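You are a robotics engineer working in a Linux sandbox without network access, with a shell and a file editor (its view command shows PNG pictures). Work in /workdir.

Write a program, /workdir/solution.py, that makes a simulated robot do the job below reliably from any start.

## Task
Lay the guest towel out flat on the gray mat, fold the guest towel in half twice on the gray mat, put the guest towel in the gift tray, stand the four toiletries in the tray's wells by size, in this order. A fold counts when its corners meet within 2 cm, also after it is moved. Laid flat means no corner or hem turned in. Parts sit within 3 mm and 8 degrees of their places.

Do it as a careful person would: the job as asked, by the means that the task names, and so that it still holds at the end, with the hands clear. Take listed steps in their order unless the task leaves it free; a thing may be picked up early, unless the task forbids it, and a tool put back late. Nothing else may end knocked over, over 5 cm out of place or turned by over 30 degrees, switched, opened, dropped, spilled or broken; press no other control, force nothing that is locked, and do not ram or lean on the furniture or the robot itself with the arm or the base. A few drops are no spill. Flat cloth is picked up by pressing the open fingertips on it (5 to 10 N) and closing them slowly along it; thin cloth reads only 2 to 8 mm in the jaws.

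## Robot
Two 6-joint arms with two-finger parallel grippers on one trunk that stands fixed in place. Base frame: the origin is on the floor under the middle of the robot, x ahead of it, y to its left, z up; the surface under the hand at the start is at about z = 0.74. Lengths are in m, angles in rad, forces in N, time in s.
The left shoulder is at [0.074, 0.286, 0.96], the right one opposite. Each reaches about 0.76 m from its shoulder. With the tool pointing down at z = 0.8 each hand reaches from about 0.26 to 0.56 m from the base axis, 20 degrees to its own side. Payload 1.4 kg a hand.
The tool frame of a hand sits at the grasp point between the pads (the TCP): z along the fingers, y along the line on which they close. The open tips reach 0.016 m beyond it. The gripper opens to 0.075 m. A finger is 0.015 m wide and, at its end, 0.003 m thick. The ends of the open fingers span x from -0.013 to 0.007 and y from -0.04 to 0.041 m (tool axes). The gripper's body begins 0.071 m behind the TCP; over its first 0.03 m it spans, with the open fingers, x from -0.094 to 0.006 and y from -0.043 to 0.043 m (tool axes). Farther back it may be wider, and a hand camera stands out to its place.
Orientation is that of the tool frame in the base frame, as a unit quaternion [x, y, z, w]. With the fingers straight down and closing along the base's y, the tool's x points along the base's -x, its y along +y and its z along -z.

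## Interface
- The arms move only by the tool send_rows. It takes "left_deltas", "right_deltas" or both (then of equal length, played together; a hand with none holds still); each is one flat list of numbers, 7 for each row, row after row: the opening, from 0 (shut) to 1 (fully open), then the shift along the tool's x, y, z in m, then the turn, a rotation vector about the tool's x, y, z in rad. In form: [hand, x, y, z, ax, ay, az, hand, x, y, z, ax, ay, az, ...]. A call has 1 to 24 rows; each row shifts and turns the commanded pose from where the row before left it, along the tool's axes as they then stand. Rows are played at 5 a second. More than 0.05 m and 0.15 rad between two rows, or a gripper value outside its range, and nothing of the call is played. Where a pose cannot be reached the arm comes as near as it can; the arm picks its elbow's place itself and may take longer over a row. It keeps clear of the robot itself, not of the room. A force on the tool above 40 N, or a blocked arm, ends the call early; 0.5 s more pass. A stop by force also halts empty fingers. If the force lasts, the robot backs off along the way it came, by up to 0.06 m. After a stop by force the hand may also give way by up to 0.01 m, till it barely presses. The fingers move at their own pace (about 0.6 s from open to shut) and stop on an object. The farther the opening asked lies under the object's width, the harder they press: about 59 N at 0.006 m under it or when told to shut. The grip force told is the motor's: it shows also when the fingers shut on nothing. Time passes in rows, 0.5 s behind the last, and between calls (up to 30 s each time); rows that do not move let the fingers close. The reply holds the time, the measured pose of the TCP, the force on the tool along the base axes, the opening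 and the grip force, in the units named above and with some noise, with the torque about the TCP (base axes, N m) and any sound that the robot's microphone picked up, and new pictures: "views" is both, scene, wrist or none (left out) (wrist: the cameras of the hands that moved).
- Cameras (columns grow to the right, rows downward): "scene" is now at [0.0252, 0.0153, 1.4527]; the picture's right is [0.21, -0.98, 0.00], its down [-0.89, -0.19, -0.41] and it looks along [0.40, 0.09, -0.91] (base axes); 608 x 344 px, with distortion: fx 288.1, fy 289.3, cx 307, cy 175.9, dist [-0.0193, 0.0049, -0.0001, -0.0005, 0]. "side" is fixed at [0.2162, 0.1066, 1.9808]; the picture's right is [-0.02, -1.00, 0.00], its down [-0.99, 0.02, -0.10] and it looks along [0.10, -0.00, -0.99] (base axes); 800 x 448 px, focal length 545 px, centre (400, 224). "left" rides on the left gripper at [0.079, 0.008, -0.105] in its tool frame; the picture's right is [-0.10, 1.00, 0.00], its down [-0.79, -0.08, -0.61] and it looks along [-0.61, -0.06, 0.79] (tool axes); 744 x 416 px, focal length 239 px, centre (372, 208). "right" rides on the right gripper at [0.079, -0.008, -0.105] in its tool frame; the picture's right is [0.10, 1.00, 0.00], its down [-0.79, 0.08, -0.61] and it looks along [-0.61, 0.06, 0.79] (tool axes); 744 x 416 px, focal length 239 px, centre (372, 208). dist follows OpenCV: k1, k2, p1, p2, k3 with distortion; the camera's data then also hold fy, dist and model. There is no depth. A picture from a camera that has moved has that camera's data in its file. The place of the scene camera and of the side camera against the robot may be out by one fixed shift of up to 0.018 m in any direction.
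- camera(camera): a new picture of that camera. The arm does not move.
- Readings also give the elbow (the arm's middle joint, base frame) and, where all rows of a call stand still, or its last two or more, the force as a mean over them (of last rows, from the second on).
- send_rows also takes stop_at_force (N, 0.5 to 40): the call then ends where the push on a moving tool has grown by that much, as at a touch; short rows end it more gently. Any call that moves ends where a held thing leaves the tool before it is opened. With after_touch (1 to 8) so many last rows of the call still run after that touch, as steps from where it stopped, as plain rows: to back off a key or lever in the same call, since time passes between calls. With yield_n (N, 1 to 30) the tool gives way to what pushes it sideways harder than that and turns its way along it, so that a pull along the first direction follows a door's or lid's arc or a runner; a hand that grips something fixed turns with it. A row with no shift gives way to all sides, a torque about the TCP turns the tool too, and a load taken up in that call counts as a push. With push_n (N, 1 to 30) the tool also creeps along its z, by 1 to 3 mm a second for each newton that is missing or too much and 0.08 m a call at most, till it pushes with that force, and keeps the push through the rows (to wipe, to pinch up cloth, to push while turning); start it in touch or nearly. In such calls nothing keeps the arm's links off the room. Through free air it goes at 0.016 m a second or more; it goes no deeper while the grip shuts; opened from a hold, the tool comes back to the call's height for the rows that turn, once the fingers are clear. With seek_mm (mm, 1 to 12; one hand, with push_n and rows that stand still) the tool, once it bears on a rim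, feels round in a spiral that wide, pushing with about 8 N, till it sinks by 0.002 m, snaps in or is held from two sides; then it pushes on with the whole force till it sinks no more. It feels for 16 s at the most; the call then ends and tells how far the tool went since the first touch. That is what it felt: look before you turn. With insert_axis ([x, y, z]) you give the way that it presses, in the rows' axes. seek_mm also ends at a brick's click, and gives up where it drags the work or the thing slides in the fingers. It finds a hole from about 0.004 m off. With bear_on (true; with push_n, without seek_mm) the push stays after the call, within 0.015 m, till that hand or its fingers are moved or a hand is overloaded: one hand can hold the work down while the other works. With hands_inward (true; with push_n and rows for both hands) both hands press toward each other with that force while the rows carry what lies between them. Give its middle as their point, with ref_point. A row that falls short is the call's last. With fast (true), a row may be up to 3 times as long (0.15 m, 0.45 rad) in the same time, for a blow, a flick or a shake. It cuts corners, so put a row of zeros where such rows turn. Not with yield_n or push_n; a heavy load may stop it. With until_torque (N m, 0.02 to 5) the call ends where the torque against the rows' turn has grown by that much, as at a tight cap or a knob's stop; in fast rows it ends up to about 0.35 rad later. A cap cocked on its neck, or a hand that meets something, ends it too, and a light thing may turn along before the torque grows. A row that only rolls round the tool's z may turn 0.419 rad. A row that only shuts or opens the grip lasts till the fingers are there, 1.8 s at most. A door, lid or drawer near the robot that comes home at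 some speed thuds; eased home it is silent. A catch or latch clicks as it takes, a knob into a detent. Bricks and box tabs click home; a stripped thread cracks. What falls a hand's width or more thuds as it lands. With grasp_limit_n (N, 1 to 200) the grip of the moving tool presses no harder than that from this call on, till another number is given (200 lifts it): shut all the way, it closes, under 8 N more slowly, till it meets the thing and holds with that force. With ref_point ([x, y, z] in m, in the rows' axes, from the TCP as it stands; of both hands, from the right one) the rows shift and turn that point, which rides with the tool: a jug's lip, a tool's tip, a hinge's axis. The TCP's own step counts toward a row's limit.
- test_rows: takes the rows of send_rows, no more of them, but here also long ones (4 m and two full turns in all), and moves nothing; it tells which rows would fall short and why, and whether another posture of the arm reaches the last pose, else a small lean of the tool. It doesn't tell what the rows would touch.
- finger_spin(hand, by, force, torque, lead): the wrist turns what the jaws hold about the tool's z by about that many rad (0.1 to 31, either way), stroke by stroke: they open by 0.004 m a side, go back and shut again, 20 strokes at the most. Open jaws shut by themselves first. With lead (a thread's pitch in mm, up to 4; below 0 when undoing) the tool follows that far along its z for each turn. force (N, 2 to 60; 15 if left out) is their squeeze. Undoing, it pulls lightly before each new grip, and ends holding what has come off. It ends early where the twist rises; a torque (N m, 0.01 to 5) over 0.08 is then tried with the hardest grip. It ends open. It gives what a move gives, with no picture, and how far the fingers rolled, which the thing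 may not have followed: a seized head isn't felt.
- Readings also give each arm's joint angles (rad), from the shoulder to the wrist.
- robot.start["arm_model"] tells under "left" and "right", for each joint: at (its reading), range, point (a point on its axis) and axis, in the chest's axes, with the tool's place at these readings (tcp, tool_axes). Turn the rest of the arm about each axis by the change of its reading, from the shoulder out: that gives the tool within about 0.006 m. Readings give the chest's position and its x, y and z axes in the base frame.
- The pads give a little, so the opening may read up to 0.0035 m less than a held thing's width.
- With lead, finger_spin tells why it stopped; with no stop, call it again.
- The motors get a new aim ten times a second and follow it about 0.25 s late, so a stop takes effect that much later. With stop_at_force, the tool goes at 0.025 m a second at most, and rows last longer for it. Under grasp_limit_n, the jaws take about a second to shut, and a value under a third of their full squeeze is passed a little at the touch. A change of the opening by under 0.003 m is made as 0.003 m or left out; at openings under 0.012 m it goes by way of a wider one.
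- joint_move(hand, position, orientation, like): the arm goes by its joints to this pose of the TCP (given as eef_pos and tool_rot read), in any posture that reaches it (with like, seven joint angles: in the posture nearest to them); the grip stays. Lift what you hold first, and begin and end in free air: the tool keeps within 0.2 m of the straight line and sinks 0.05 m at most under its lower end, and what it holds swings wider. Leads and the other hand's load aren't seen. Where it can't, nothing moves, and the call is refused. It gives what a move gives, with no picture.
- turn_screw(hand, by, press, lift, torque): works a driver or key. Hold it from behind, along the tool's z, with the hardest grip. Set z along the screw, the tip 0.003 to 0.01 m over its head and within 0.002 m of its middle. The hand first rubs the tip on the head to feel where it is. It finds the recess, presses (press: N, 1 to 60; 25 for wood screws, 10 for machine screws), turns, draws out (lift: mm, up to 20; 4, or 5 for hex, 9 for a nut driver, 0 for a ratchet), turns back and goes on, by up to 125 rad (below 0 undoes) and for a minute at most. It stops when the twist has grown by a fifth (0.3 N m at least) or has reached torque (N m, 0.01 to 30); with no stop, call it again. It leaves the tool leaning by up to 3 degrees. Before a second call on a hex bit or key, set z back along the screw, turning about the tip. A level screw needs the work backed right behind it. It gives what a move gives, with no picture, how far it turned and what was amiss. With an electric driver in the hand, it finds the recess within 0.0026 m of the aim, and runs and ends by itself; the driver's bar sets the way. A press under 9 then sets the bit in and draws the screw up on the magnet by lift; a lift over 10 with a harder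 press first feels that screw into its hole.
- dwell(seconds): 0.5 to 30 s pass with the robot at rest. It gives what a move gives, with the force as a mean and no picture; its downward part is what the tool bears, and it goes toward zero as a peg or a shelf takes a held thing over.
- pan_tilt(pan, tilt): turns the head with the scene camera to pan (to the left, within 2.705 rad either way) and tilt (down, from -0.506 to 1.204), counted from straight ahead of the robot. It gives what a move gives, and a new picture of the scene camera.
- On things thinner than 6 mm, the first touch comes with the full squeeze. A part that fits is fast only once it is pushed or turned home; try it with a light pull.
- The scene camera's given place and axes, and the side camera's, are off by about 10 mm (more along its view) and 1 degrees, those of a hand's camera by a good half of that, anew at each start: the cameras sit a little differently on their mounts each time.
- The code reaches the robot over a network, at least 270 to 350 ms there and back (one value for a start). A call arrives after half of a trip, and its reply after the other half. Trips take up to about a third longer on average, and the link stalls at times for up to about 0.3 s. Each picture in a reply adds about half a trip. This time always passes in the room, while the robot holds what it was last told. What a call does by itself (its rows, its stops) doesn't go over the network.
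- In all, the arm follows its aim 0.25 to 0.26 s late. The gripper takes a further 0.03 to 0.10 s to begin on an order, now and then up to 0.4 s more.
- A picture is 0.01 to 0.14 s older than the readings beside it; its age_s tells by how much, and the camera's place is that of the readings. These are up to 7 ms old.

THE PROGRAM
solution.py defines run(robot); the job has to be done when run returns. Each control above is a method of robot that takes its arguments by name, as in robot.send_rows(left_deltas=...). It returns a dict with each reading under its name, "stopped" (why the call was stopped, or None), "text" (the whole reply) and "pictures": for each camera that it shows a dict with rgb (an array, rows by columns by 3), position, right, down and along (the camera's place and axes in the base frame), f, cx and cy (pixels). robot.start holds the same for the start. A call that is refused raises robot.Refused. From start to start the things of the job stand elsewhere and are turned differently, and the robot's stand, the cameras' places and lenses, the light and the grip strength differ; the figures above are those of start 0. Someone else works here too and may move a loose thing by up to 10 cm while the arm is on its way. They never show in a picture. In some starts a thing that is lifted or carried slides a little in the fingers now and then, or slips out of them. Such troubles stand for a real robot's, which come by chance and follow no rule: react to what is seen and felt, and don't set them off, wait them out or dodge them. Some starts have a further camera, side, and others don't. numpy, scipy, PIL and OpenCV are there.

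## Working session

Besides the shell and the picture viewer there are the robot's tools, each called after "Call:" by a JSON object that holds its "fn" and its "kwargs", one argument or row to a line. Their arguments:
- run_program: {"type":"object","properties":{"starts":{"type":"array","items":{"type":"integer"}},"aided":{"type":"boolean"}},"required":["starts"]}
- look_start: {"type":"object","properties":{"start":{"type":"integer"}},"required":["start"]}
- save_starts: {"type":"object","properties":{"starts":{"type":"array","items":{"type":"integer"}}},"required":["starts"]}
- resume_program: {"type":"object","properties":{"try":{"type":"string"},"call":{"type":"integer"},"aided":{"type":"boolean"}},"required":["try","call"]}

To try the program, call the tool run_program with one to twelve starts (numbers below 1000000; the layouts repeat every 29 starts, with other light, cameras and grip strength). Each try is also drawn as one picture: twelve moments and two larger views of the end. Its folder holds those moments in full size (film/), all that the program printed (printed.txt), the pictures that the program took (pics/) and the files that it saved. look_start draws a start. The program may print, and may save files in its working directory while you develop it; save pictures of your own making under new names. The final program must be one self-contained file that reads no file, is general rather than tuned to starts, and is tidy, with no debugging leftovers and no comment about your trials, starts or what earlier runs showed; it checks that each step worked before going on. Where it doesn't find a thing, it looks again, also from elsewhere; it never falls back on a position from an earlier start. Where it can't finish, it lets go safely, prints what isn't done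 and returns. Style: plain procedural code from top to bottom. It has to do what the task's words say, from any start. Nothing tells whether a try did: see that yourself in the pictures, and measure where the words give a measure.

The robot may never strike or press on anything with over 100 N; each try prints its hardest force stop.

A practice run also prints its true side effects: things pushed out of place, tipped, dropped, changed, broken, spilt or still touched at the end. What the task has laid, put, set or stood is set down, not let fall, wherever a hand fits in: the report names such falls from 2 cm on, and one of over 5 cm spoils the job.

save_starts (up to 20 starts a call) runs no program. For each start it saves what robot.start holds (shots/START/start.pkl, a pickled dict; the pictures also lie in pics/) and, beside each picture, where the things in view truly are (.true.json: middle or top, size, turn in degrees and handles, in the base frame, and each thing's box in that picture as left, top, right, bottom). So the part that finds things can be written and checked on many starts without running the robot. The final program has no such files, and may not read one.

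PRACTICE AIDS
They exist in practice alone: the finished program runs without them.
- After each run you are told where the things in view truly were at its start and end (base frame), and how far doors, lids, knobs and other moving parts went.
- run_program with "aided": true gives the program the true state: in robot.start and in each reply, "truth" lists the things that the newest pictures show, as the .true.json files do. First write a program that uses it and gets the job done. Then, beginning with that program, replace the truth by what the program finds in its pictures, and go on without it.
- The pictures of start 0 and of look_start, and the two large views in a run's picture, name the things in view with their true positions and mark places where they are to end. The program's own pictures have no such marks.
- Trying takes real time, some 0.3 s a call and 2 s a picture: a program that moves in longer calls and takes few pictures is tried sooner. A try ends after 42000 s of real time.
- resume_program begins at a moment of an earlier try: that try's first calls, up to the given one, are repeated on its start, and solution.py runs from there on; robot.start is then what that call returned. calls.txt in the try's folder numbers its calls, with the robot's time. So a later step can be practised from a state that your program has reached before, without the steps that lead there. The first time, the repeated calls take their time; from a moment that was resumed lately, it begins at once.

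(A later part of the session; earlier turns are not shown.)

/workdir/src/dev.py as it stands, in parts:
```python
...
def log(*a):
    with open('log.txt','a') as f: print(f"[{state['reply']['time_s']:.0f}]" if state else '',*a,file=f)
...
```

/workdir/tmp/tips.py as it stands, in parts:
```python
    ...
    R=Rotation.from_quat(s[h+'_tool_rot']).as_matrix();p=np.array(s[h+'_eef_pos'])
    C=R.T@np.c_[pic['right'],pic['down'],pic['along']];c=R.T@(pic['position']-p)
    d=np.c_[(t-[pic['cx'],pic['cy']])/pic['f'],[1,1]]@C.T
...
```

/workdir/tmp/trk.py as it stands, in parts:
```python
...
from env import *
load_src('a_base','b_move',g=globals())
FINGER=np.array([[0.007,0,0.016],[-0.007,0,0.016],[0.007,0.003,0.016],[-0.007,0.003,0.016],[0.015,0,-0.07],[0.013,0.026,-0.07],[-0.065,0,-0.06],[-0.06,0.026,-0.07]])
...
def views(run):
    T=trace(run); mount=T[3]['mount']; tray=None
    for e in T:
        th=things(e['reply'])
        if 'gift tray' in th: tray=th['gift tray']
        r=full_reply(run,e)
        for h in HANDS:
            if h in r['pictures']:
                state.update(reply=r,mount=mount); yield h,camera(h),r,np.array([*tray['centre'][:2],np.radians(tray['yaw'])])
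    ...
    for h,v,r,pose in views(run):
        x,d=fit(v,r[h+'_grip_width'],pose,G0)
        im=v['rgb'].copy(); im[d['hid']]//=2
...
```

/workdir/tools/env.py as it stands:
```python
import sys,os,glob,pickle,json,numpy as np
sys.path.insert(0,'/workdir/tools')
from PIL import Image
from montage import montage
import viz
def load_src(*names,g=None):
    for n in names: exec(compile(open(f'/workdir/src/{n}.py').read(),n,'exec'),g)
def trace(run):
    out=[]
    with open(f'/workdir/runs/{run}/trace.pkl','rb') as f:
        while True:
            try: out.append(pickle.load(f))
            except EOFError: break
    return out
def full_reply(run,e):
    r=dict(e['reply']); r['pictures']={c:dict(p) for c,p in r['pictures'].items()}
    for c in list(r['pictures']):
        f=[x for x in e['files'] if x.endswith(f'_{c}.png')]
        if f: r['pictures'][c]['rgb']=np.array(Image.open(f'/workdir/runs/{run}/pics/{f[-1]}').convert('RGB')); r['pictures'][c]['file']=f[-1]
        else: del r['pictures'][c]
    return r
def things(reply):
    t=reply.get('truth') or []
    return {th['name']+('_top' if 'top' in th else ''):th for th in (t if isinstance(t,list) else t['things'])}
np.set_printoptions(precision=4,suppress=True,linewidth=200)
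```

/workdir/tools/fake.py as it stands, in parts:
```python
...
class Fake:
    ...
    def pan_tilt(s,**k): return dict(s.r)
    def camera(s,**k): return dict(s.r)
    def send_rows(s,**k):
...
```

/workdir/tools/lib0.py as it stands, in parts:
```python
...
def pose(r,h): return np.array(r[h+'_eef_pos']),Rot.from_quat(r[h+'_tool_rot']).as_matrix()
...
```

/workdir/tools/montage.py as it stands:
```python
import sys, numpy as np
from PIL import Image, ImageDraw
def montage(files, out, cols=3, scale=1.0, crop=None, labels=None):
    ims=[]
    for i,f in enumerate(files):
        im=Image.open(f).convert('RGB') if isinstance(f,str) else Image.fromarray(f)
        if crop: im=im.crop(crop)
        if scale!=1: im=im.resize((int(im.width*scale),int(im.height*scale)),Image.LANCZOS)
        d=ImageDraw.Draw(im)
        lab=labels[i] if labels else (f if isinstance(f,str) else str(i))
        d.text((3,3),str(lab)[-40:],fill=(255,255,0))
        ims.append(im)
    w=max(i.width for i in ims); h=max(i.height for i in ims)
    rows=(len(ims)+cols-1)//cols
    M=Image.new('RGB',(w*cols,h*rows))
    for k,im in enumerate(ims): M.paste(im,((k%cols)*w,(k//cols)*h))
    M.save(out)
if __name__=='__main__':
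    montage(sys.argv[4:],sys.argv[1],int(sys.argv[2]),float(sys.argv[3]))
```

View /workdir/tmp/m.png

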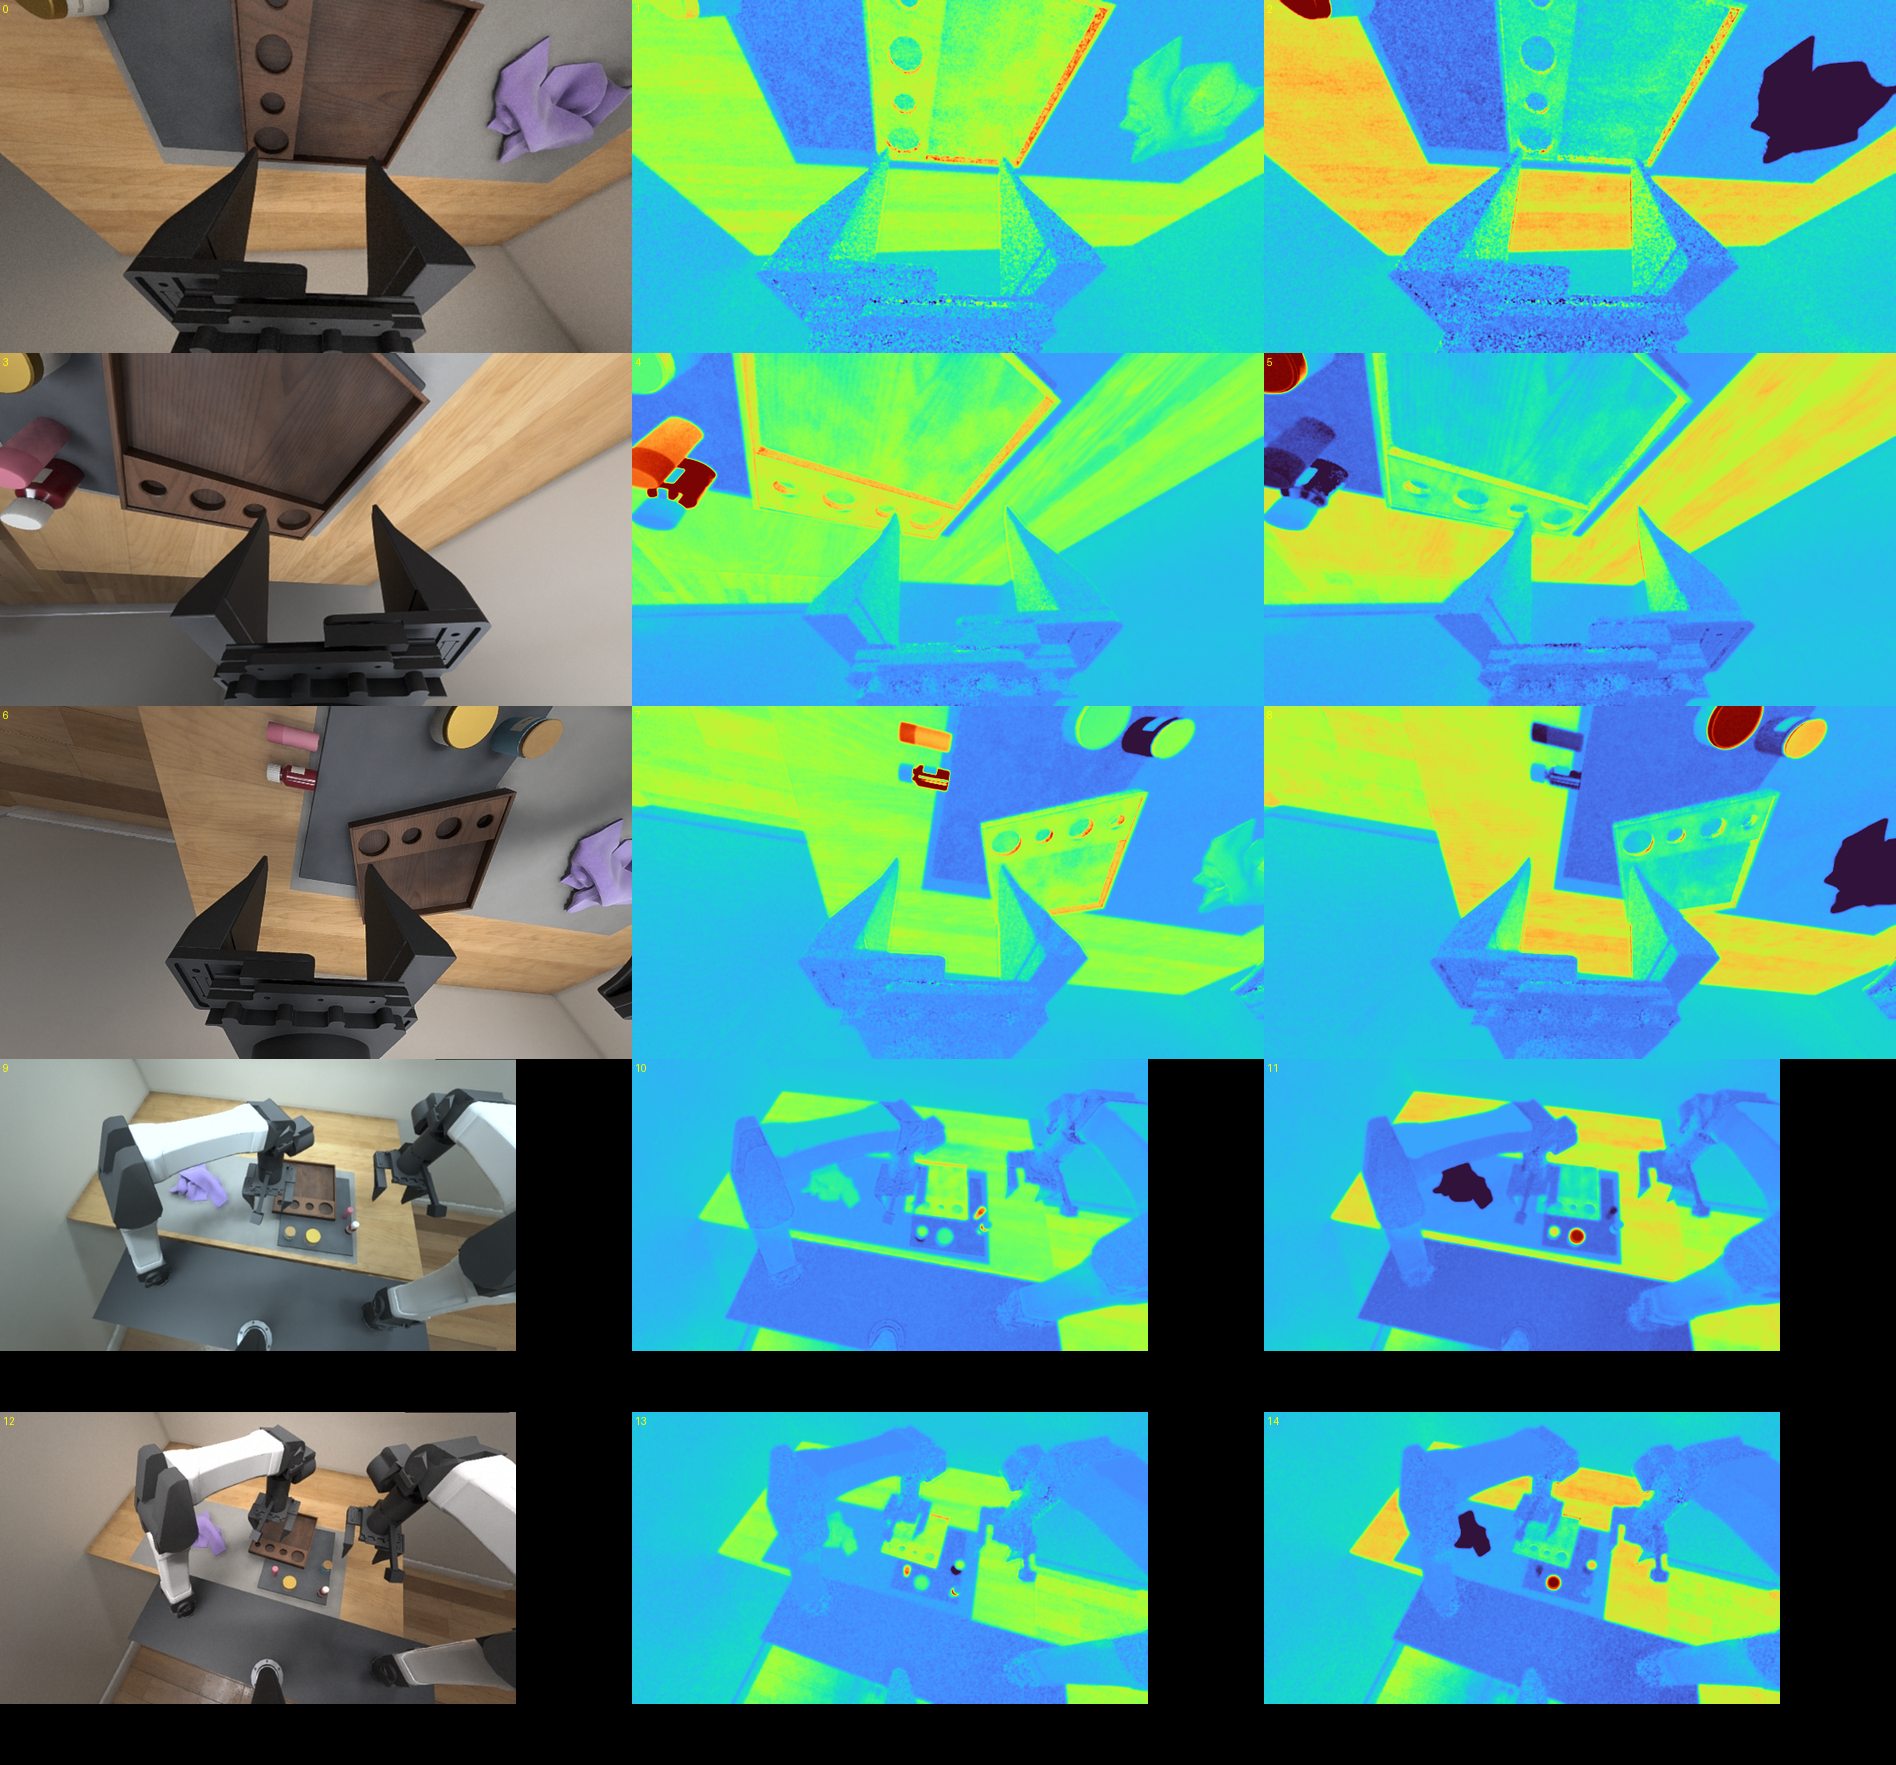

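```bash
cd /workdir; mkdir -p src/old; cp src/a_base.py src/b_move.py src/x1.py src/old/; cp src/a_base.py src/a0.py; cp src/b_move.py src/b0.py; sed -i "s/load_src('a_base','b_move'/load_src('a0','b0'/" tmp/trk.py
cat > src/a_base.py <<'E'
import numpy as np
import cv2
from scipy import ndimage
from scipy.spatial.transform import Rotation

HANDS = ("left", "right")
SIDE = {"left": 1.0, "right": -1.0}
UP = np.array([0.0, 0.0, 1.0])
JAW = 0.075
TIP = 0.016
TABLE = 0.74

state = {}


def unit(v):
    v = np.asarray(v, float)
    return v / np.maximum(np.linalg.norm(v, axis=-1, keepdims=True), 1e-12)


def length(v):
    return np.linalg.norm(v, axis=-1)


def turn(vector):
    return cv2.Rodrigues(np.asarray(vector, float))[0]


def turn_vector(matrix):
    return Rotation.from_matrix(matrix).as_rotvec()


def wrap(angle, period=2 * np.pi):
    return (angle + period / 2) % period - period / 2


def heading(v):
    return float(np.arctan2(v[1], v[0]))


def ray(angle):
    return np.stack([np.cos(angle), np.sin(angle)], -1)


def left_of(v):
    return np.asarray(v)[..., 1::-1] * [-1, 1]


def at(xy, z):
    xy = np.asarray(xy, float)[..., :2]
    return np.concatenate([xy, np.zeros_like(xy[..., :1]) + np.asarray(z)[..., None]], -1)


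# ---------------------------------------------------------------- the arms

LOW = np.array([-2.58, -1.535, 0.035, -1.535, 0.035, -2.059])
HIGH = np.array([3.02, 2.059, 3.054, 1.535, 3.106, 2.059])
UPPER_ARM, FOREARM, CROOK = 0.264, np.hypot(0.245, 0.06), np.arctan2(0.06, 0.245)
WRIST = np.array([-0.044, 0.0, -0.1664])


def arm_base(hand):
    return np.array([0.06, 0.3 * SIDE[hand]])


def bearing(hand, p):
    return heading(np.asarray(p)[:2] - arm_base(hand))


def tool_axes(yaw, tilt=0.0, toward=0.0):
    """Fingers down, turned by yaw, then leaned so that they point toward a heading."""
    lean = turn(np.array([np.sin(toward), -np.cos(toward), 0.0]) * tilt)
    return lean @ turn(UP * yaw) @ np.diag([-1.0, 1.0, -1.0])


def joint_angles(hand, p, R):
    """Joint angles for tool poses (any leading shape), and the arm's spare length."""
    wrist = p + R @ WRIST
    d = wrist[..., :2] - arm_base(hand)
    azimuth = np.arctan2(d[..., 1], d[..., 0])
    out = at(ray(azimuth), 0.0)
    across = at(left_of(out), 0.0)
    z = R[..., 2]
    pitch = np.arctan2((z * out).sum(-1), z[..., 2]) % (2 * np.pi)
    hinge = out * np.cos(pitch)[..., None] - UP * np.sin(pitch)[..., None]
    swing = np.arcsin(np.clip((z * across).sum(-1), -1, 1))
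    roll = np.arctan2(-(hinge * R[..., 1]).sum(-1), (hinge * R[..., 0]).sum(-1))
    r = length(d) - 0.02 - 0.074 * np.sin(pitch)
    h = wrist[..., 2] - 0.96 - 0.074 * np.cos(pitch)
    span = np.hypot(r, h)
    bend = np.arccos(np.clip((span ** 2 - UPPER_ARM ** 2 - FOREARM ** 2) / (2 * UPPER_ARM * FOREARM), -1, 1))
    shoulder = np.arctan2(r, h) - np.arctan2(FOREARM * np.sin(bend), UPPER_ARM + FOREARM * np.cos(bend))
    elbow = bend + CROOK
    s = SIDE[hand]
    q = np.stack([-s * azimuth, shoulder, elbow, pitch - shoulder - elbow, np.pi / 2 + s * swing, -s * roll], -1)
    return q, UPPER_ARM + FOREARM - span


def reach_margin(hand, p, R):
    """How far inside its limits the arm is at these poses, in rad; below zero is out of reach."""
    q, spare = joint_angles(hand, p, R)
    return np.minimum(np.minimum(q - LOW, HIGH - q).min(-1), spare * 10)


def joint_lines(hand, p, R):
    """Each joint's axis, a point on it, and the lever at which the hand's weight bends it."""
    q = joint_angles(hand, p, R)[0]
    out = at(ray(-SIDE[hand] * q[0]), 0.0)
    across = at(left_of(out), 0.0)
    pitches = np.array([np.pi / 2, q[1], q[1] + q[2] - CROOK, q[1:4].sum(), q[1:4].sum() + np.pi / 2])
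    links = np.outer(np.sin(pitches), out) + np.outer(np.cos(pitches), UP)
    points = at(arm_base(hand), 0.96) + np.cumsum(links * [[0.02], [UPPER_ARM], [FOREARM], [0.074], [0]], 0)
    points = np.vstack([at(arm_base(hand), 0.96), points])
    levers = (points[5] + 0.05 * R[:, 2] - points) @ out * [0, 1, 1, 1, 0, 0]
    return [UP, across, across, across, links[4], R[:, 2]], points, levers


def true_pose(hand, p, R, error=None, lines=None):
    """Where the tool really is at a reading; error holds six joint offsets, a sag and a shift."""
    error = state["error"][hand] if error is None else error
    axes, points, levers = lines or joint_lines(hand, p, R)
    for k in range(5, -1, -1):
        bent = turn(axes[k] * (error[k] + error[6] * levers[k]))
        p, R = points[k] + bent @ (p - points[k]), bent @ R
    return p + error[7:10], R


def reading_for(hand, p, R):
    """The reading at which the tool really is at this pose."""
    read_p, read_R = p, R
    for _ in range(4):
        got_p, got_R = true_pose(hand, read_p, read_R)
        read_p, read_R = read_p + p - got_p, turn(turn_vector(R @ got_R.T)) @ read_R
    return read_p, read_R

E
cat > src/b_move.py <<'E'

# ---------------------------------------------------------------- moving

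def reading(hand, reply=None):
    reply = reply or state["reply"]
    return np.array(reply[hand + "_eef_pos"]), Rotation.from_quat(reply[hand + "_tool_rot"]).as_matrix()


def measured(hand):
    return true_pose(hand, *reading(hand))


def fingertip(hand):
    p, R = measured(hand)
    return p + R[:, 2] * TIP


def grip_width(hand):
    return state["reply"][hand + "_grip_width"]


def begin(robot):
    state.clear()
    state.update(robot=robot, reply=robot.start, head=np.zeros(6), cast={})
    state["error"] = {h: np.zeros(13) for h in HANDS}
    state["mount"] = {h: np.zeros(3) for h in HANDS}
    state["sent"] = {h: reading(h) for h in HANDS}
    state["aim"] = {h: reading(h) for h in HANDS}
    state["jaw"] = {h: min(grip_width(h), JAW) for h in HANDS}


def step(p=None, R=None, jaw=None, rows=1):
    """One leg of a path; what is left out stays as it was."""
    return p, R, jaw, rows


def move(paths, speed=0.045, views=None, **options):
    """Play paths of equally many legs, one for each hand that moves; speed is in m a row."""
    fast = speed > 0.045
    spin = 0.33 if fast else 0.125
    poses = {h: [(*state["aim"][h], state["jaw"][h])] for h in paths}
    for legs in zip(*paths.values()):
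        ends, count = {}, 1
        for hand, (p, R, jaw, rows) in zip(paths, legs):
            p0, R0, jaw0 = poses[hand][-1]
            shift = np.zeros(3) if p is None else np.asarray(p, float) - p0
            twist = np.zeros(3) if R is None else turn_vector(R0.T @ R)
            ends[hand] = shift, twist, 0.0 if jaw is None else jaw - jaw0
            count = max(count, rows, int(np.ceil(max(length(shift) / speed, length(twist) / spin) - 1e-6)))
        for hand, (shift, twist, widen) in ends.items():
            p0, R0, jaw0 = poses[hand][-1]
            poses[hand] += [(p0 + shift * t, R0 @ turn(twist * t), jaw0 + widen * t)
                            for t in np.arange(1, count + 1) / count]
    total = len(next(iter(poses.values()))) - 1
    for first in range(0, total, 24):
        last = min(first + 24, total)
        call, sent = dict(options), {}
        for hand, track in poses.items():
            rows, sent[hand] = [], [state["sent"][hand]]
            for before, (p, R, jaw) in zip(track[first:last], track[first + 1:last + 1]):
                p0, R0 = sent[hand][-1]
                still = length(p - before[0]) < 1e-9 and np.abs(R - before[1]).max() < 1e-9
                p1, R1 = (p0, R0) if still else reading_for(hand, p, R)
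                shift, twist = R0.T @ (p1 - p0), turn_vector(R0.T @ R1) * (not still)
                scale = 1 / max(1, length(shift) / (0.149 if fast else 0.0495), length(twist) / (0.44 if fast else 0.148))
                rows += [np.clip(jaw / JAW, 0, 1), *shift * scale, *twist * scale]
                sent[hand].append((p0 + R0 @ shift * scale, R0 @ turn(twist * scale)))
            call[hand + "_deltas"] = [float(v) for v in rows]
        if fast:
            call["fast"] = True
        if views and last == total:
            call["views"] = views
        reply = state["reply"] = state["robot"].send_rows(**call)
        for hand, track in poses.items():
            state["sent"][hand] = sent[hand][-1]
            state["aim"][hand], state["jaw"][hand] = track[last][:2], track[last][2]
            if reply["stopped"] or "push_n" in options:
                p, R = reading(hand)
                row = np.argmin([length(q - p) + 0.1 * length(turn_vector(R.T @ Q)) - 1e-6 * k
                                 for k, (q, Q) in enumerate(sent[hand])])
                state["sent"][hand] = p, sent[hand][row][1]
                state["aim"][hand] = true_pose(hand, *state["sent"][hand])
                state["jaw"][hand] = track[first + max(row, 1)][2]
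        if reply["stopped"]:
            break
    return reply


def settle(goals, within=0.0015, tries=3, views=None):
    """Lead the soft arms onto their goals (position and axes) by aiming past them."""
    for attempt in range(tries):
        paths = {}
        for hand, (p, R) in goals.items():
            now_p, now_R = measured(hand)
            twist = turn_vector(R @ now_R.T)
            if length(p - now_p) > within or length(twist) > 0.02:
                aim_p, aim_R = state["aim"][hand]
                shift = (p - now_p) * min(1.0, 0.02 / max(length(p - now_p), 1e-9))
                twist *= min(0.7, 0.06 / max(length(twist), 1e-9))
                paths[hand] = [step(aim_p + shift, turn(twist) @ aim_R)]
        if not paths:
            break
        move(paths)
    if views:
        move({hand: [step()] for hand in goals}, views=views)

E
cat > src/c_see.py <<'E'

# ---------------------------------------------------------------- cameras

LIGHT, WARM, TRAY = range(3)
FINGER = np.array([[0.007, 0, 0.016], [-0.007, 0, 0.016], [0.007, 0.003, 0.016], [-0.007, 0.003, 0.016],
                   [0.003, 0.009, -0.007], [0.014, 0, -0.066], [0.01, 0.024, -0.066],
                   [-0.06, 0, -0.058], [-0.05, 0.024, -0.066]])
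NEAR_TIP = np.array([0.007, 0.0, 0.015])


def picture(name, reply=None):
    """A picture with its camera's data, as the robot tells them."""
    reply = reply or state["reply"]
    shown = reply["pictures"][name]
    view = dict(name=name, rgb=shown["rgb"], dist=shown.get("dist"),
                f=np.array([shown["f"], shown.get("fy", shown["f"])]), c=np.array([shown["cx"], shown["cy"]]) - 0.5)
    p, R = np.array(shown["position"], float), np.column_stack([shown["right"], shown["down"], shown["along"]])
    if name in HANDS:
        tool_p, tool_R = view["reading"] = reading(name, reply)
        view.update(lines=joint_lines(name, tool_p, tool_R), jaw=reply[name + "_grip_width"])
        p, R = tool_R.T @ (p - tool_p), tool_R.T @ R
    view["told"] = p, R
    return placed(view)


def placed(view, error=None):
    """The picture with its camera put where it really is."""
    name, (p, R) = view["name"], view["told"]
    if name not in HANDS:
        error = state["head"] if error is None else error
        return {**view, "p": p + error[3:], "R": turn(error[:3]) @ R}
    error = state["error"][name] if error is None else error
    tool_p, tool_R = true_pose(name, *view["reading"], error, view["lines"])
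    askew = turn(error[10:])
    p = NEAR_TIP + askew @ (p + state["mount"][name] - NEAR_TIP)
    return {**view, "p": tool_p + tool_R @ p, "R": tool_R @ askew @ R, "tool": (tool_p, tool_R)}


def look(name):
    """A new picture, with its colours worked out."""
    state["reply"] = {**state["reply"], **state["robot"].camera(camera=name)}
    return seen(name)


def seen(name, reply=None):
    return with_colours(picture(name, reply))


def distort(view, xy):
    if view["dist"] is None:
        return xy
    k1, k2, p1, p2, k3 = view["dist"]
    x, y = xy[..., 0], xy[..., 1]
    r = np.minimum(x * x + y * y, 4.0)
    gain = 1 + r * (k1 + r * (k2 + r * k3))
    return np.stack([x * gain + 2 * p1 * x * y + p2 * (r + 2 * x * x),
                     y * gain + 2 * p2 * x * y + p1 * (r + 2 * y * y)], -1)


def project(view, points):
    local = (np.asarray(points) - view["p"]) @ view["R"]
    return distort(view, local[..., :2] / np.maximum(local[..., 2:], 1e-3)) * view["f"] + view["c"]


def rays(view, pixels):
    shown = (np.asarray(pixels, float) - view["c"]) / view["f"]
    xy = shown
    for _ in range(4):
        xy = xy + shown - distort(view, xy)
    return np.concatenate([xy, np.ones_like(xy[..., :1])], -1) @ view["R"].T


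def on_level(view, pixels, z):
    d = rays(view, pixels)
    return view["p"] + d * (z - view["p"][2]) / np.minimum(d[..., 2:], -1e-3)


def sample(image, pixels, outside=0.0):
    """The image's values at these pixels (any leading shape)."""
    return ndimage.map_coordinates(image, [pixels[..., 1], pixels[..., 0]], output=np.float32, order=1, cval=outside)


def covered(view, points):
    """The pixels that the hull of these points covers."""
    mask = np.zeros(view["rgb"].shape[:2], np.uint8)
    pixels = np.round(np.clip(project(view, points), -5000, 5000)).astype(np.int32)
    cv2.fillConvexPoly(mask, cv2.convexHull(pixels.reshape(-1, 2)), 1)
    return mask > 0


def grown(mask, pixels):
    disc = cv2.getStructuringElement(cv2.MORPH_ELLIPSE, (2 * abs(pixels) + 1,) * 2)
    return (cv2.dilate if pixels > 0 else cv2.erode)(mask.astype(np.uint8), disc) > 0


def finger_points(jaw, side):
    return (FINGER + [0, jaw / 2, 0]) * [1, side, 1]


def ramp(value, low, high):
    return np.clip((value - low) / (high - low), 0, 1)


def with_colours(view):
    """Add lightness, red and yellow tint (zero on the mat), and what the camera's own hand hides."""
    level = np.log(cv2.GaussianBlur(view["rgb"].astype(np.float32), (0, 0), 0.7) + 6)
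    light, red, yellow = level.mean(2), level[..., 0] - level[..., 1], level[..., 1] - level[..., 2]
    gray = (np.hypot(red, yellow) < 0.17) & (light >= np.median(light))
    guess = (np.median(red[gray]), np.median(yellow[gray])) if gray.any() else (0.0, 0.0)
    cast = state["cast"].get(view["name"], guess)
    red, yellow = red - cast[0], yellow - cast[1]
    hidden = np.zeros(light.shape, bool)
    if view["name"] in HANDS:
        p, R = view["tool"]
        body = np.array([[0.006, y, z] for y in (-0.05, 0.05) for z in (-0.058, -0.11)])
        for part in (finger_points(view["jaw"], 1), finger_points(view["jaw"], -1), body):
            hidden |= covered(view, p + part @ R.T)
        hidden = grown(hidden, 4)
    brown = ramp(red, 0.06, 0.16) * ramp(1.1 * red - yellow, -0.02, 0.06) * ramp(yellow, -0.02, 0.04)
    maps = [light, 1.5 * np.clip(yellow, 0, 0.6), cv2.GaussianBlur(brown, (0, 0), 0.7)]
    return {**view, "light": light, "red": red, "yellow": yellow, "cast": cast, "hidden": hidden, "maps": maps}


def fingertip_pixels(rgb):
    value = cv2.GaussianBlur(rgb.astype(np.float32), (0, 0), 0.7).max(2)
    tips = []
    for x0, x1 in ((255, 365), (380, 490)):
        part = value[130:260, x0:x1]
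        dark, light = np.percentile(part, [8, 80])
        labels, _ = ndimage.label(part < dark + 0.45 * (light - dark))
        foot = labels[-1][labels[-1] > 0]
        if not len(foot):
            return None
        ys, xs = np.nonzero(labels == np.bincount(foot).argmax())
        if ys.min() < 4:
            return None
        x = xs[ys <= ys.min() + 2].mean()
        line = ys.min() + np.linspace(-4, 4, 81)
        column = ndimage.map_coordinates(part, [line, np.full(81, x)], order=1)
        tips.append((x + x0, line[np.argmax(column < (column[0] + column[-1]) / 2)] + 130))
    return np.array(tips)


def mount_error(view):
    """How far a hand camera sits off its told place, as the open fingertips show it, or None."""
    pixels = fingertip_pixels(view["rgb"])
    if pixels is None:
        return None
    p, R = view["told"]
    d = rays({**view, "R": R}, pixels)
    span = np.array([0.0, view["jaw"] + 0.0032, 0.0])
    depth = np.linalg.lstsq(np.column_stack([-d[0], d[1]]), span, rcond=None)[0]
    error = NEAR_TIP - p - depth @ d / 2
    return error if length(depth[1] * d[1] - depth[0] * d[0] - span) < 0.002 and length(error) < 0.035 else None


# ---------------------------------------------------------------- fitting outlines

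def edge(points, tangents, falling, channel, shown=True):
    """Points of an outline; the picture's channel falls across it toward `falling`."""
    rows = np.zeros((len(points), 11))
    rows[:, :3], rows[:, 3:6], rows[:, 6:9], rows[:, 9], rows[:, 10] = points, tangents, falling, channel, shown
    return rows


def straight_edge(a, b, falling, channel, shown=True, count=24):
    return edge(a + np.outer(np.linspace(0.03, 0.97, count), b - a), unit(b - a), falling, channel, shown)


def find_edges(view, rows, window):
    """Look across an outline for the picture's edges: pixels, normals, offsets, trust and whether in view."""
    pixels = project(view, rows[:, :3])
    normals = unit(left_of(project(view, rows[:, :3] + 1e-3 * rows[:, 3:6]) - pixels))
    normals *= np.sign(((project(view, rows[:, :3] + 1e-3 * rows[:, 6:9]) - pixels) * normals).sum(1))[:, None]
    along = np.arange(-window - 3, window + 3.1, 0.5)
    track = pixels[:, None] + normals[:, None] * along[:, None]
    blocked = sample(view["hidden"], track, 1.0) > 0
    profile = np.zeros(blocked.shape, np.float32)
    for channel in np.unique(rows[:, 9]).astype(int):
        profile[rows[:, 9] == channel] = sample(view["maps"][channel], track[rows[:, 9] == channel])
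    blur = 1.5 + window / 8
    fall = -2.5 * blur * ndimage.gaussian_filter1d(profile, blur, axis=1, order=1)
    fall[ndimage.maximum_filter1d(blocked, int(5 * blur), axis=1)] = 0
    score = np.minimum(fall, 0.5 + 0.1 * fall) * np.exp(-0.7 * (along / window) ** 2)
    score[(fall < np.roll(fall, 1, 1)) | (fall < np.roll(fall, -1, 1))] = -1
    best = np.argmax(score[:, 4:-4], 1) + 4
    before, peak, after = (fall[np.arange(len(rows)), best + k] for k in (-1, 0, 1))
    offsets = along[best] + np.clip(0.25 * (before - after) / np.minimum(before - 2 * peak + after, -1e-6), -1, 1)
    in_view = rows[:, 10] * ~blocked[:, len(along) // 2] * ((rows[:, :3] - view["p"]) @ view["R"][:, 2] > 0.03)
    return pixels, normals, offsets, ramp(peak, 0.08, 0.3) * in_view, in_view


def fit_outlines(sights, x, spread, windows, centre=None):
    """Fit parameters to pictures. A sight is (outline, indices it depends on); outline(x) gives (view, edge rows).

    Returns the parameters, and for each sight how many points are in view and how many lie on an edge."""
    x = np.array(x, float)
    centre = x.copy() if centre is None else centre
    for window in windows:
        slopes, offsets, trust, counts = [], [], [], []
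        for outline, used in sights:
            view, rows = outline(x)
            pixels, normals, offset, weight, in_view = find_edges(view, rows, window)
            slope = np.zeros((len(rows), len(x)))
            for k in used:
                near_view, near_rows = outline(x + 1e-5 * (np.arange(len(x)) == k))
                slope[:, k] = ((project(near_view, near_rows[:, :3]) - pixels) * normals).sum(1) / 1e-5
            slopes.append(slope * (weight > 0)[:, None])
            offsets.append(offset)
            trust.append(weight)
            counts.append((in_view.sum(), (weight * (np.abs(offset) < 1.5)).sum()))
        J, offset, weight = np.vstack(slopes), np.concatenate(offsets), np.concatenate(trust)
        prior = np.diag((max(window / 2, 1.5) / np.asarray(spread)) ** 2)
        change = np.zeros(len(x))
        for scale in (1.0, 0.6, 0.4, 0.3):
            w = weight / (1 + ((offset - J @ change) / (scale * window)) ** 2) ** 2
            change = np.linalg.solve(J.T @ (J * w[:, None]) + prior, J.T @ (w * offset) - prior @ (x - centre))
        x += change
    return x, np.array(counts)

E
cat > tmp/matsize.py <<'E'
import sys; sys.path.insert(0,'/workdir/tools')
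from env import *
load_src('a_base','b_move','c_see',g=globals())
G,D=pickle.load(open('/workdir/tmp/geo.pkl','rb'))
for run in ('005_start1','005_start15','005_start25'):
    T=trace(run); 
    class Rb: start=T[0]['reply']
    begin(Rb); state['mount']=T[3]['mount']; m=things(T[0]['reply'])['gray mat_top']['top']
    sights=[];k=0; DD=[d for d in D if d[0]==run]
    for e in T:
        r=full_reply(run,e)
        for h in HANDS:
            if h in r['pictures']:
                d=DD[k];k+=1
                if d[6][1]<130: continue
                v=seen(h,r); v['R']=turn(d[5][:3])@v['R']; v['p']=v['p']+d[5][3:]
                def outline(x,v=v):
                    u=at(ray(x[2]),0);w=at(left_of(u),0);c=at(x,x[5]); rows=[]
                    for n,t,a,b in((u,w,x[3],x[4]),(-u,w,x[3],x[4]),(w,u,x[4],x[3]),(-w,u,x[4],x[3])):
                        rows.append(straight_edge(c+n*a-t*b,c+n*a+t*b,-n,WARM,count=60))
                    return v,np.vstack(rows)
                sights.append((outline,range(6)))
    x,c=fit_outlines(sights,[m[0],m[1],0,0.2,0.45,0.74],[0.02]*6,(10,6,4,3,3)); print(m,x,c.sum(0))
E
python3 tmp/matsize.py
```

```text
[0.371, 0.19, 0.74] [0.3705 0.1889 0.0035 0.2005 0.4489 0.7411] [1323.      832.1972]
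[0.471, 0.34, 0.74] [ 0.4713  0.3366 -0.      0.2004  0.4473  0.741 ] [2396.     1165.7191]
[0.371, 0.24, 0.74] [0.3702 0.241  0.0053 0.2006 0.4518 0.7407] [1279.      728.2564]
```

```bash
cd /workdir; cat > src/d_survey.py <<'E'

# ---------------------------------------------------------------- the table

MAT = np.array([0.2, 0.45])
PARK = {"left": (np.array([0.09, 0.55, 0.98]), tool_axes(1.4)), "right": (np.array([0.26, -0.48, 0.98]), tool_axes(-0.4))}
TOUR = {"left": [(0.40, 0.30, 0.98, 0.0, 0.45), (0.33, 0.10, 0.94, -1.6, 0.0), (0.25, 0.50, 0.92, -0.6, 0.0),
                 (0.38, 0.46, 0.94, 1.8, 0.25)],
        "right": [(0.36, -0.33, 0.98, 0.0, 0.45), (0.33, -0.28, 0.94, 1.4, 0.0), (0.26, 0.04, 0.93, 0.2, 0.2),
                  (0.38, 0.10, 0.94, 2.2, 0.55)]}
ARM_SPREAD = np.array([0.012, 0.012, 0.012, 0.06, 0.05, 0.06, 0.03, 0.004, 0.007, 0.005, 0.01, 0.01, 0.01])
HEAD_SPREAD = np.array([0.015] * 3 + [0.015] * 3)


def plan_grid(cell, low=(0.0, -0.6), high=(0.9, 1.0)):
    return np.stack(np.meshgrid(np.arange(low[0], high[0], cell), np.arange(low[1], high[1], cell), indexing="ij"), -1)


def in_frame(points, pose):
    """Points in the frame of something that lies at pose (x, y, heading)."""
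    d = np.asarray(points)[..., :2] - pose[:2]
    return np.stack([d @ ray(pose[2]), d @ left_of(ray(pose[2]))], -1)


def from_frame(points, pose):
    points = np.asarray(points, float)
    return pose[:2] + points[..., :1] * ray(pose[2]) + points[..., 1:2] * left_of(ray(pose[2]))


def box_distance(local, half):
    d = np.abs(local) - half
    return length(np.maximum(d, 0)) + np.minimum(d.max(-1), 0)


def best_match(layers, grid, pattern, size, angles):
    """The pose at which a pattern (weights for each layer, by place in its own frame) fits best, and its score."""
    cell = grid[1, 0, 0] - grid[0, 0, 0]
    span = np.arange(-int(size / cell), int(size / cell) + 1) * cell
    local = np.stack(np.meshgrid(span, span, indexing="ij"), -1)
    best = -np.inf, None
    for angle in angles:
        weights = pattern(in_frame(local, np.array([0.0, 0.0, angle])))
        score = sum(cv2.filter2D(layer, -1, w.astype(np.float32), borderType=cv2.BORDER_CONSTANT)
                    for layer, w in zip(layers, weights))
        if score.max() > best[0]:
            best = score.max(), np.append(grid[np.unravel_index(score.argmax(), score.shape)], angle)
    return best[1], best[0]


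def share(mask):
    return mask / max(mask.sum(), 1)


def find_mat(view):
    grid = plan_grid(0.008)
    wood = sample(ramp(view["yellow"], 0.15, 0.3), project(view, at(grid, TABLE)))

    def pattern(local):
        d = box_distance(local, MAT)
        return [share((d > 0) & (d < 0.024)) - 0.5 * share((d < 0) & (d > -0.024)) - 2 * share(d < 0)]
    pose, score = best_match([wood], grid, pattern, 0.55, np.radians(np.arange(-20, 21, 2)))
    return pose if score > 0.25 else None


def rectangle_edges(pose, half, z, channel, inward, count=24):
    corners = at(from_frame(half * np.array([[1, 1], [-1, 1], [-1, -1], [1, -1]]), pose), z)
    return np.vstack([straight_edge(a, b, at(left_of(unit(b - a)), 0.0) * inward, channel, count=count)
                      for a, b in zip(corners, np.roll(corners, -1, 0))])


def calibrate(views, mat):
    """Fit the mat's place and the errors of both arms and of all cameras to the mat's edges."""
    slots = {"scene": np.arange(3, 9), "left": np.arange(9, 22), "right": np.arange(22, 35)}
    home = {h: reading(h, state["robot"].start) for h in HANDS}
    home_lines = {h: joint_lines(h, *home[h]) for h in HANDS}

    def error_of(name, x):
        error = x[slots[name]]
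        if name in HANDS:
            error[7:10] += home[name][0] + error[7:10] - true_pose(name, *home[name], error, home_lines[name])[0]
        return error

    def sight(view):
        def outline(x):
            return placed(view, error_of(view["name"], x)), rectangle_edges(x[:3], MAT, TABLE, WARM, 1, 50)
        return outline, np.append(np.arange(3), slots[view["name"]])
    x = np.append(mat, np.zeros(32))
    spread = np.concatenate([[0.03, 0.03, 0.03], HEAD_SPREAD, ARM_SPREAD, ARM_SPREAD])
    x, counts = fit_outlines([sight(view) for view in views], x, spread, (40, 28, 16, 8, 4, 3))
    names = np.array([view["name"] for view in views])
    if any(counts[names == name, 1].sum() < 0.3 * counts[names == name, 0].sum() for name in slots):
        return False
    state.update(mat=x[:3], head=error_of("scene", x), error={h: error_of(h, x) for h in HANDS})
    state["aim"] = {h: true_pose(h, *state["sent"][h]) for h in HANDS}
    state["counts"] = counts
    for name in slots:
        tints = []
        for view in (placed(view) for view in views if view["name"] == name):
            pixels = project(view, at(from_frame(plan_grid(0.02, -MAT + 0.03, MAT - 0.03), x[:3]), TABLE))
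            free = (sample(view["hidden"], pixels, 1.0) == 0) & (sample(view["light"], pixels) > 4.3)
            tint = np.column_stack([sample(view["red"], pixels[free]), sample(view["yellow"], pixels[free])])
            tints.append(tint[length(tint) < 0.15] + view["cast"])
        if len(np.vstack(tints)) > 20:
            state["cast"][name] = tuple(np.median(np.vstack(tints), 0))
    return True


def survey():
    """Show the mat to all cameras, and learn from its edges how arms and cameras really stand."""
    state["robot"].pan_tilt(pan=0.3, tilt=1.1)
    replies = []
    for stops in zip(*TOUR.values()):
        paths = {h: [step(stop[:3], tool_axes(stop[3], stop[4], bearing(h, stop)), JAW), step()]
                 for h, stop in zip(TOUR, stops)}
        replies.append(move(paths, speed=0.1, views="wrist"))
    scene = seen("scene", move({h: [step(*PARK[h])] for h in HANDS}, speed=0.1, views="scene"))
    views = [scene]
    for hand in HANDS:
        errors = [e for e in (mount_error(picture(hand, reply)) for reply in replies) if e is not None]
        if errors:
            state["mount"][hand] = np.median(errors[:1] + errors, 0)
        views += [seen(hand, reply) for reply in replies]
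    mat = find_mat(scene)
    return mat is not None and calibrate(views, mat)

E
cat > tmp/caltest.py <<'E'
import sys,time; sys.path.insert(0,'/workdir/tools')
from env import *
load_src('a_base','b_move','c_see','d_survey',g=globals())
G,D=pickle.load(open('/workdir/tmp/geo.pkl','rb'))
for run in ('005_start1','005_start15','005_start25'):
    T=trace(run); 
    class Rb: start=T[0]['reply']
    begin(Rb); m=things(T[0]['reply'])['gray mat_top']['top']
    R=[full_reply(run,e) for e in T]; V=[]
    for h in HANDS:
        rs=[r for r in R if h in r['pictures']]
        es=[mount_error(picture(h,r)) for r in rs]; es=np.array([e for e in es if e is not None]); state['mount'][h]=np.median(es,0)
        print(h,len(es),len(rs),np.median(es,0),es.std(0),es[1])
        V+=[seen(h,r) for r in [rs[1],rs[3],rs[7],rs[10],rs[-1]]]
    sc=seen('scene',[r for r in R if 'scene' in r['pictures']][-2]); t0=time.time(); mat=find_mat(sc); t1=time.time()
    ok=calibrate([sc]+V,mat); print(run,m,mat,ok,state['mat'],t1-t0,time.time()-t1,state['counts'].T.round(),state['cast'])
    for h in HANDS:
        print(h,np.degrees(state['error'][h][:7]).round(1),state['error'][h][7:])
        E=[]
        for rn,hh,v,r,pose,x,q in D:
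            if rn!=run or hh!=h or q[1]<100: continue
            p,Rr=v['tool']; tip=p+Rr@[0,0,0.016]; tt=turn(x[:3])@(tip-v['p'])+v['p']+x[3:]
            p2,R2=true_pose(h,p,Rr); E.append(np.r_[(p2+R2[:,2]*0.016-tt)*1e3,np.degrees(turn_vector(R2@(turn(x[:3])@Rr).T))])
        print('   mean',np.median(E,0).round(1),'sd',np.std(E,0).round(1))
# head coverage
for f in (296,):
  for pan,tilt in((0.3,1.1),(0.25,1.08),(0.2,1.05)):
    al=np.array([np.cos(pan)*np.cos(tilt),np.sin(pan)*np.cos(tilt),-np.sin(tilt)]); rt=np.array([np.sin(pan),-np.cos(pan),0]); dn=np.cross(al,rt)
    v=dict(p=np.array([0.025,0.015,1.453]),R=np.c_[rt,dn,al],dist=None,f=np.array([f,f]),c=np.array([304,172]))
    print(pan,tilt,on_level(v,[[0,0],[607,0],[607,343],[0,343]],0.74)[:,:2].round(2).tolist())
for h in HANDS:
    for s in TOUR[h]: print(h,reach_margin(h,np.array(s[:3]),tool_axes(s[3],s[4],bearing(h,s))))
    print(reach_margin(h,*PARK[h]))
E
python3 tmp/caltest.py
```

```text
left 6 15 [-0.0015 -0.0033 -0.0044] [0.0045 0.0021 0.0073] [-0.0134  0.0021  0.0152]
right 4 15 [-0.0029  0.0011  0.003 ] [0.0005 0.0003 0.0003] [-0.0028  0.0011  0.0027]
005_start1 [0.371, 0.19, 0.74] [0.376 0.16  0.   ] True [ 0.3696  0.1853 -0.0056] 0.08747601509094238 0.6212739944458008 [[200.  76.  62.  70.  50.  88.  67.  89.  30.  79.  60.]
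 [ 81.  59.  26.  28.  41.  35.  41.  63.  14.  54.  11.]] {'scene': (np.float32(0.029000338), np.float32(0.015116656)), 'left': (np.float32(0.028769484), np.float32(0.024746014)), 'right': (np.float32(0.020356014), np.float32(0.016992457))}
left [ 0.3 -0.   0.1  0.5 -0.7  2.3  0.9] [ 0.0005 -0.0053  0.0007 -0.0006 -0.0059 -0.0002]
   mean [-0.5 -0.5 -3.8 -0.3  0.8 -0. ] sd [1.1 1.1 1.  0.3 0.4 0.4]
right [-0.2  0.1  0.2  4.5 -0.6  1.4 -0.5] [ 0.0179 -0.005  -0.0051  0.001  -0.0049  0.0023]
   mean [ 1.2 -2.1 -3.4  0.1  0.8 -0.4] sd [1.9 1.1 2.1 0.2 0.4 0.3]
left 2 15 [ 0.0027 -0.0029 -0.0008] [0.0001 0.0002 0.0003] [ 0.0026 -0.0027 -0.0011]
right 5 15 [-0.0007  0.0046 -0.0046] [0.0005 0.0002 0.0003] [-0.0007  0.0045 -0.0044]
005_start15 [0.471, 0.34, 0.74] [0.488 0.32  0.   ] True [0.4688 0.3404 0.0079] 0.08162736892700195 0.5319504737854004 [[200. 106.  78.  63.  70. 166.  66.  54.  82.  75.  86.]
 [ 91.  17.  39.  12.  16.  83.  35.  25.  36.  42.  47.]] {'scene': (np.float32(-0.0114505775), np.float32(-0.00688448)), 'left': (np.float32(-0.005335776), np.float32(-0.008413997)), 'right': (np.float32(0.013419889), np.float32(0.008608511))}
left [-0.8 -0.6  0.6 -3.7 -1.3 -1.7  0.2] [-0.0125 -0.0011 -0.0011  0.0085 -0.0181  0.0026]
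   mean [-0.9 -4.8 -6.   1.3  0.1  1.2] sd [2.1 1.  1.6 0.3 0.4 0.3]
right [ 0.1 -0.5 -0.3 -3.1 -2.5  4.9 -0.1] [-0.005  -0.0119  0.0001  0.0252  0.0033  0.0065]
   mean [ 8.2 -0.9  2.7  1.3  1.2  0.9] sd [4.6 4.3 5.7 0.7 1.  0.3]
left 8 15 [0.0001 0.0013 0.0001] [0.0003 0.0003 0.0004] [0.0001 0.0012 0.0006]
right 4 15 [ 0.0048 -0.0024 -0.0088] [0.0004 0.0002 0.0003] [ 0.0043 -0.0021 -0.0083]
005_start25 [0.371, 0.24, 0.74] [0.384 0.216 0.   ] True [ 0.3709  0.2348 -0.0051] 0.07977533340454102 0.6028704643249512 [[200.  80.  55.  62.  69. 100.  67.  84.  87.  70.  77.]
 [ 60.  41.   7.  32.  36.  64.  35.  45.  54.  31.  20.]] {'scene': (np.float32(-0.011613635), np.float32(-0.013655478)), 'left': (np.float32(0.036304154), np.float32(0.0012085787)), 'right': (np.float32(-0.00041713193), np.float32(0.0028258748))}
left [ 0.2 -0.3 -0.2  0.5  1.1 -2.1  1. ] [ 0.0022 -0.0002  0.0004 -0.0101  0.0015 -0.0031]
   mean [ 1.  -3.8 -2.2 -0.7 -0.  -0.8] sd [1.1 1.5 1.5 0.3 0.2 0.3]
right [ 0.1  0.2  0.2 -2.7  0.9 -4.1  1.4] [-0.0081  0.0009  0.0116  0.006   0.005  -0.0028]
   mean [ 1.6 -0.1  0.9  0.1  0.9 -1.1] sd [1.1 0.9 1.3 0.2 0.1 0.3]
0.3 1.1 [[0.73, 1.46], [1.42, -0.77], [0.18, -0.6], [-0.2, 0.61]]
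0.25 1.08 [[0.84, 1.47], [1.44, -0.86], [0.16, -0.6], [-0.15, 0.62]]
0.2 1.05 [[0.98, 1.5], [1.49, -0.98], [0.15, -0.6], [-0.1, 0.64]]
left 0.6875932722232969
left 0.31158545000702254
left 0.4555564280569022
left 0.6316687906669607
0.21448611430024234
right 0.6783187742073413
right 0.3761230205574422
right 0.5233388219674338
right 0.8380130130502337
0.2073100399206107
```

```bash
cd /workdir; cat >> tools/env.py <<'E'
def draw_edges(g,view,rows,window=3,im=None):
    import cv2
    im=view['rgb'].copy() if im is None else im
    px,n,off,w,inv=g['find_edges'](view,rows,window)
    for p,o,ww,i in zip(px,off,w,inv):
        if i>0: cv2.circle(im,tuple(p.round().astype(int)),1,(0,255,0) if ww>0.3 and abs(o)<1.5 else (255,255,0) if ww>0.3 else (255,0,0),-1)
    return im
E
python3 - <<'E'
import sys,time; sys.path.insert(0,'/workdir/tools')
from env import *
load_src('a_base','b_move','c_see','d_survey',g=globals())
run='005_start15'; T=trace(run)
class Rb: start=T[0]['reply']
begin(Rb); R=[full_reply(run,e) for e in T]; V=[]
for h in HANDS:
    rs=[r for r in R if h in r['pictures']]
    state['mount'][h]=mount_error(picture(h,rs[1])); V+=[seen(h,r) for r in [rs[1],rs[3],rs[7],rs[10],rs[-1]]]
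sc=seen('scene',[r for r in R if 'scene' in r['pictures']][-2]); calibrate([sc]+V,find_mat(sc))
montage([draw_edges(globals(),placed(v),rectangle_edges(state['mat'],MAT,TABLE,WARM,1,50)) for v in [sc]+V],'tmp/m.png',3,0.85)
E
```

```text
(no output)
```

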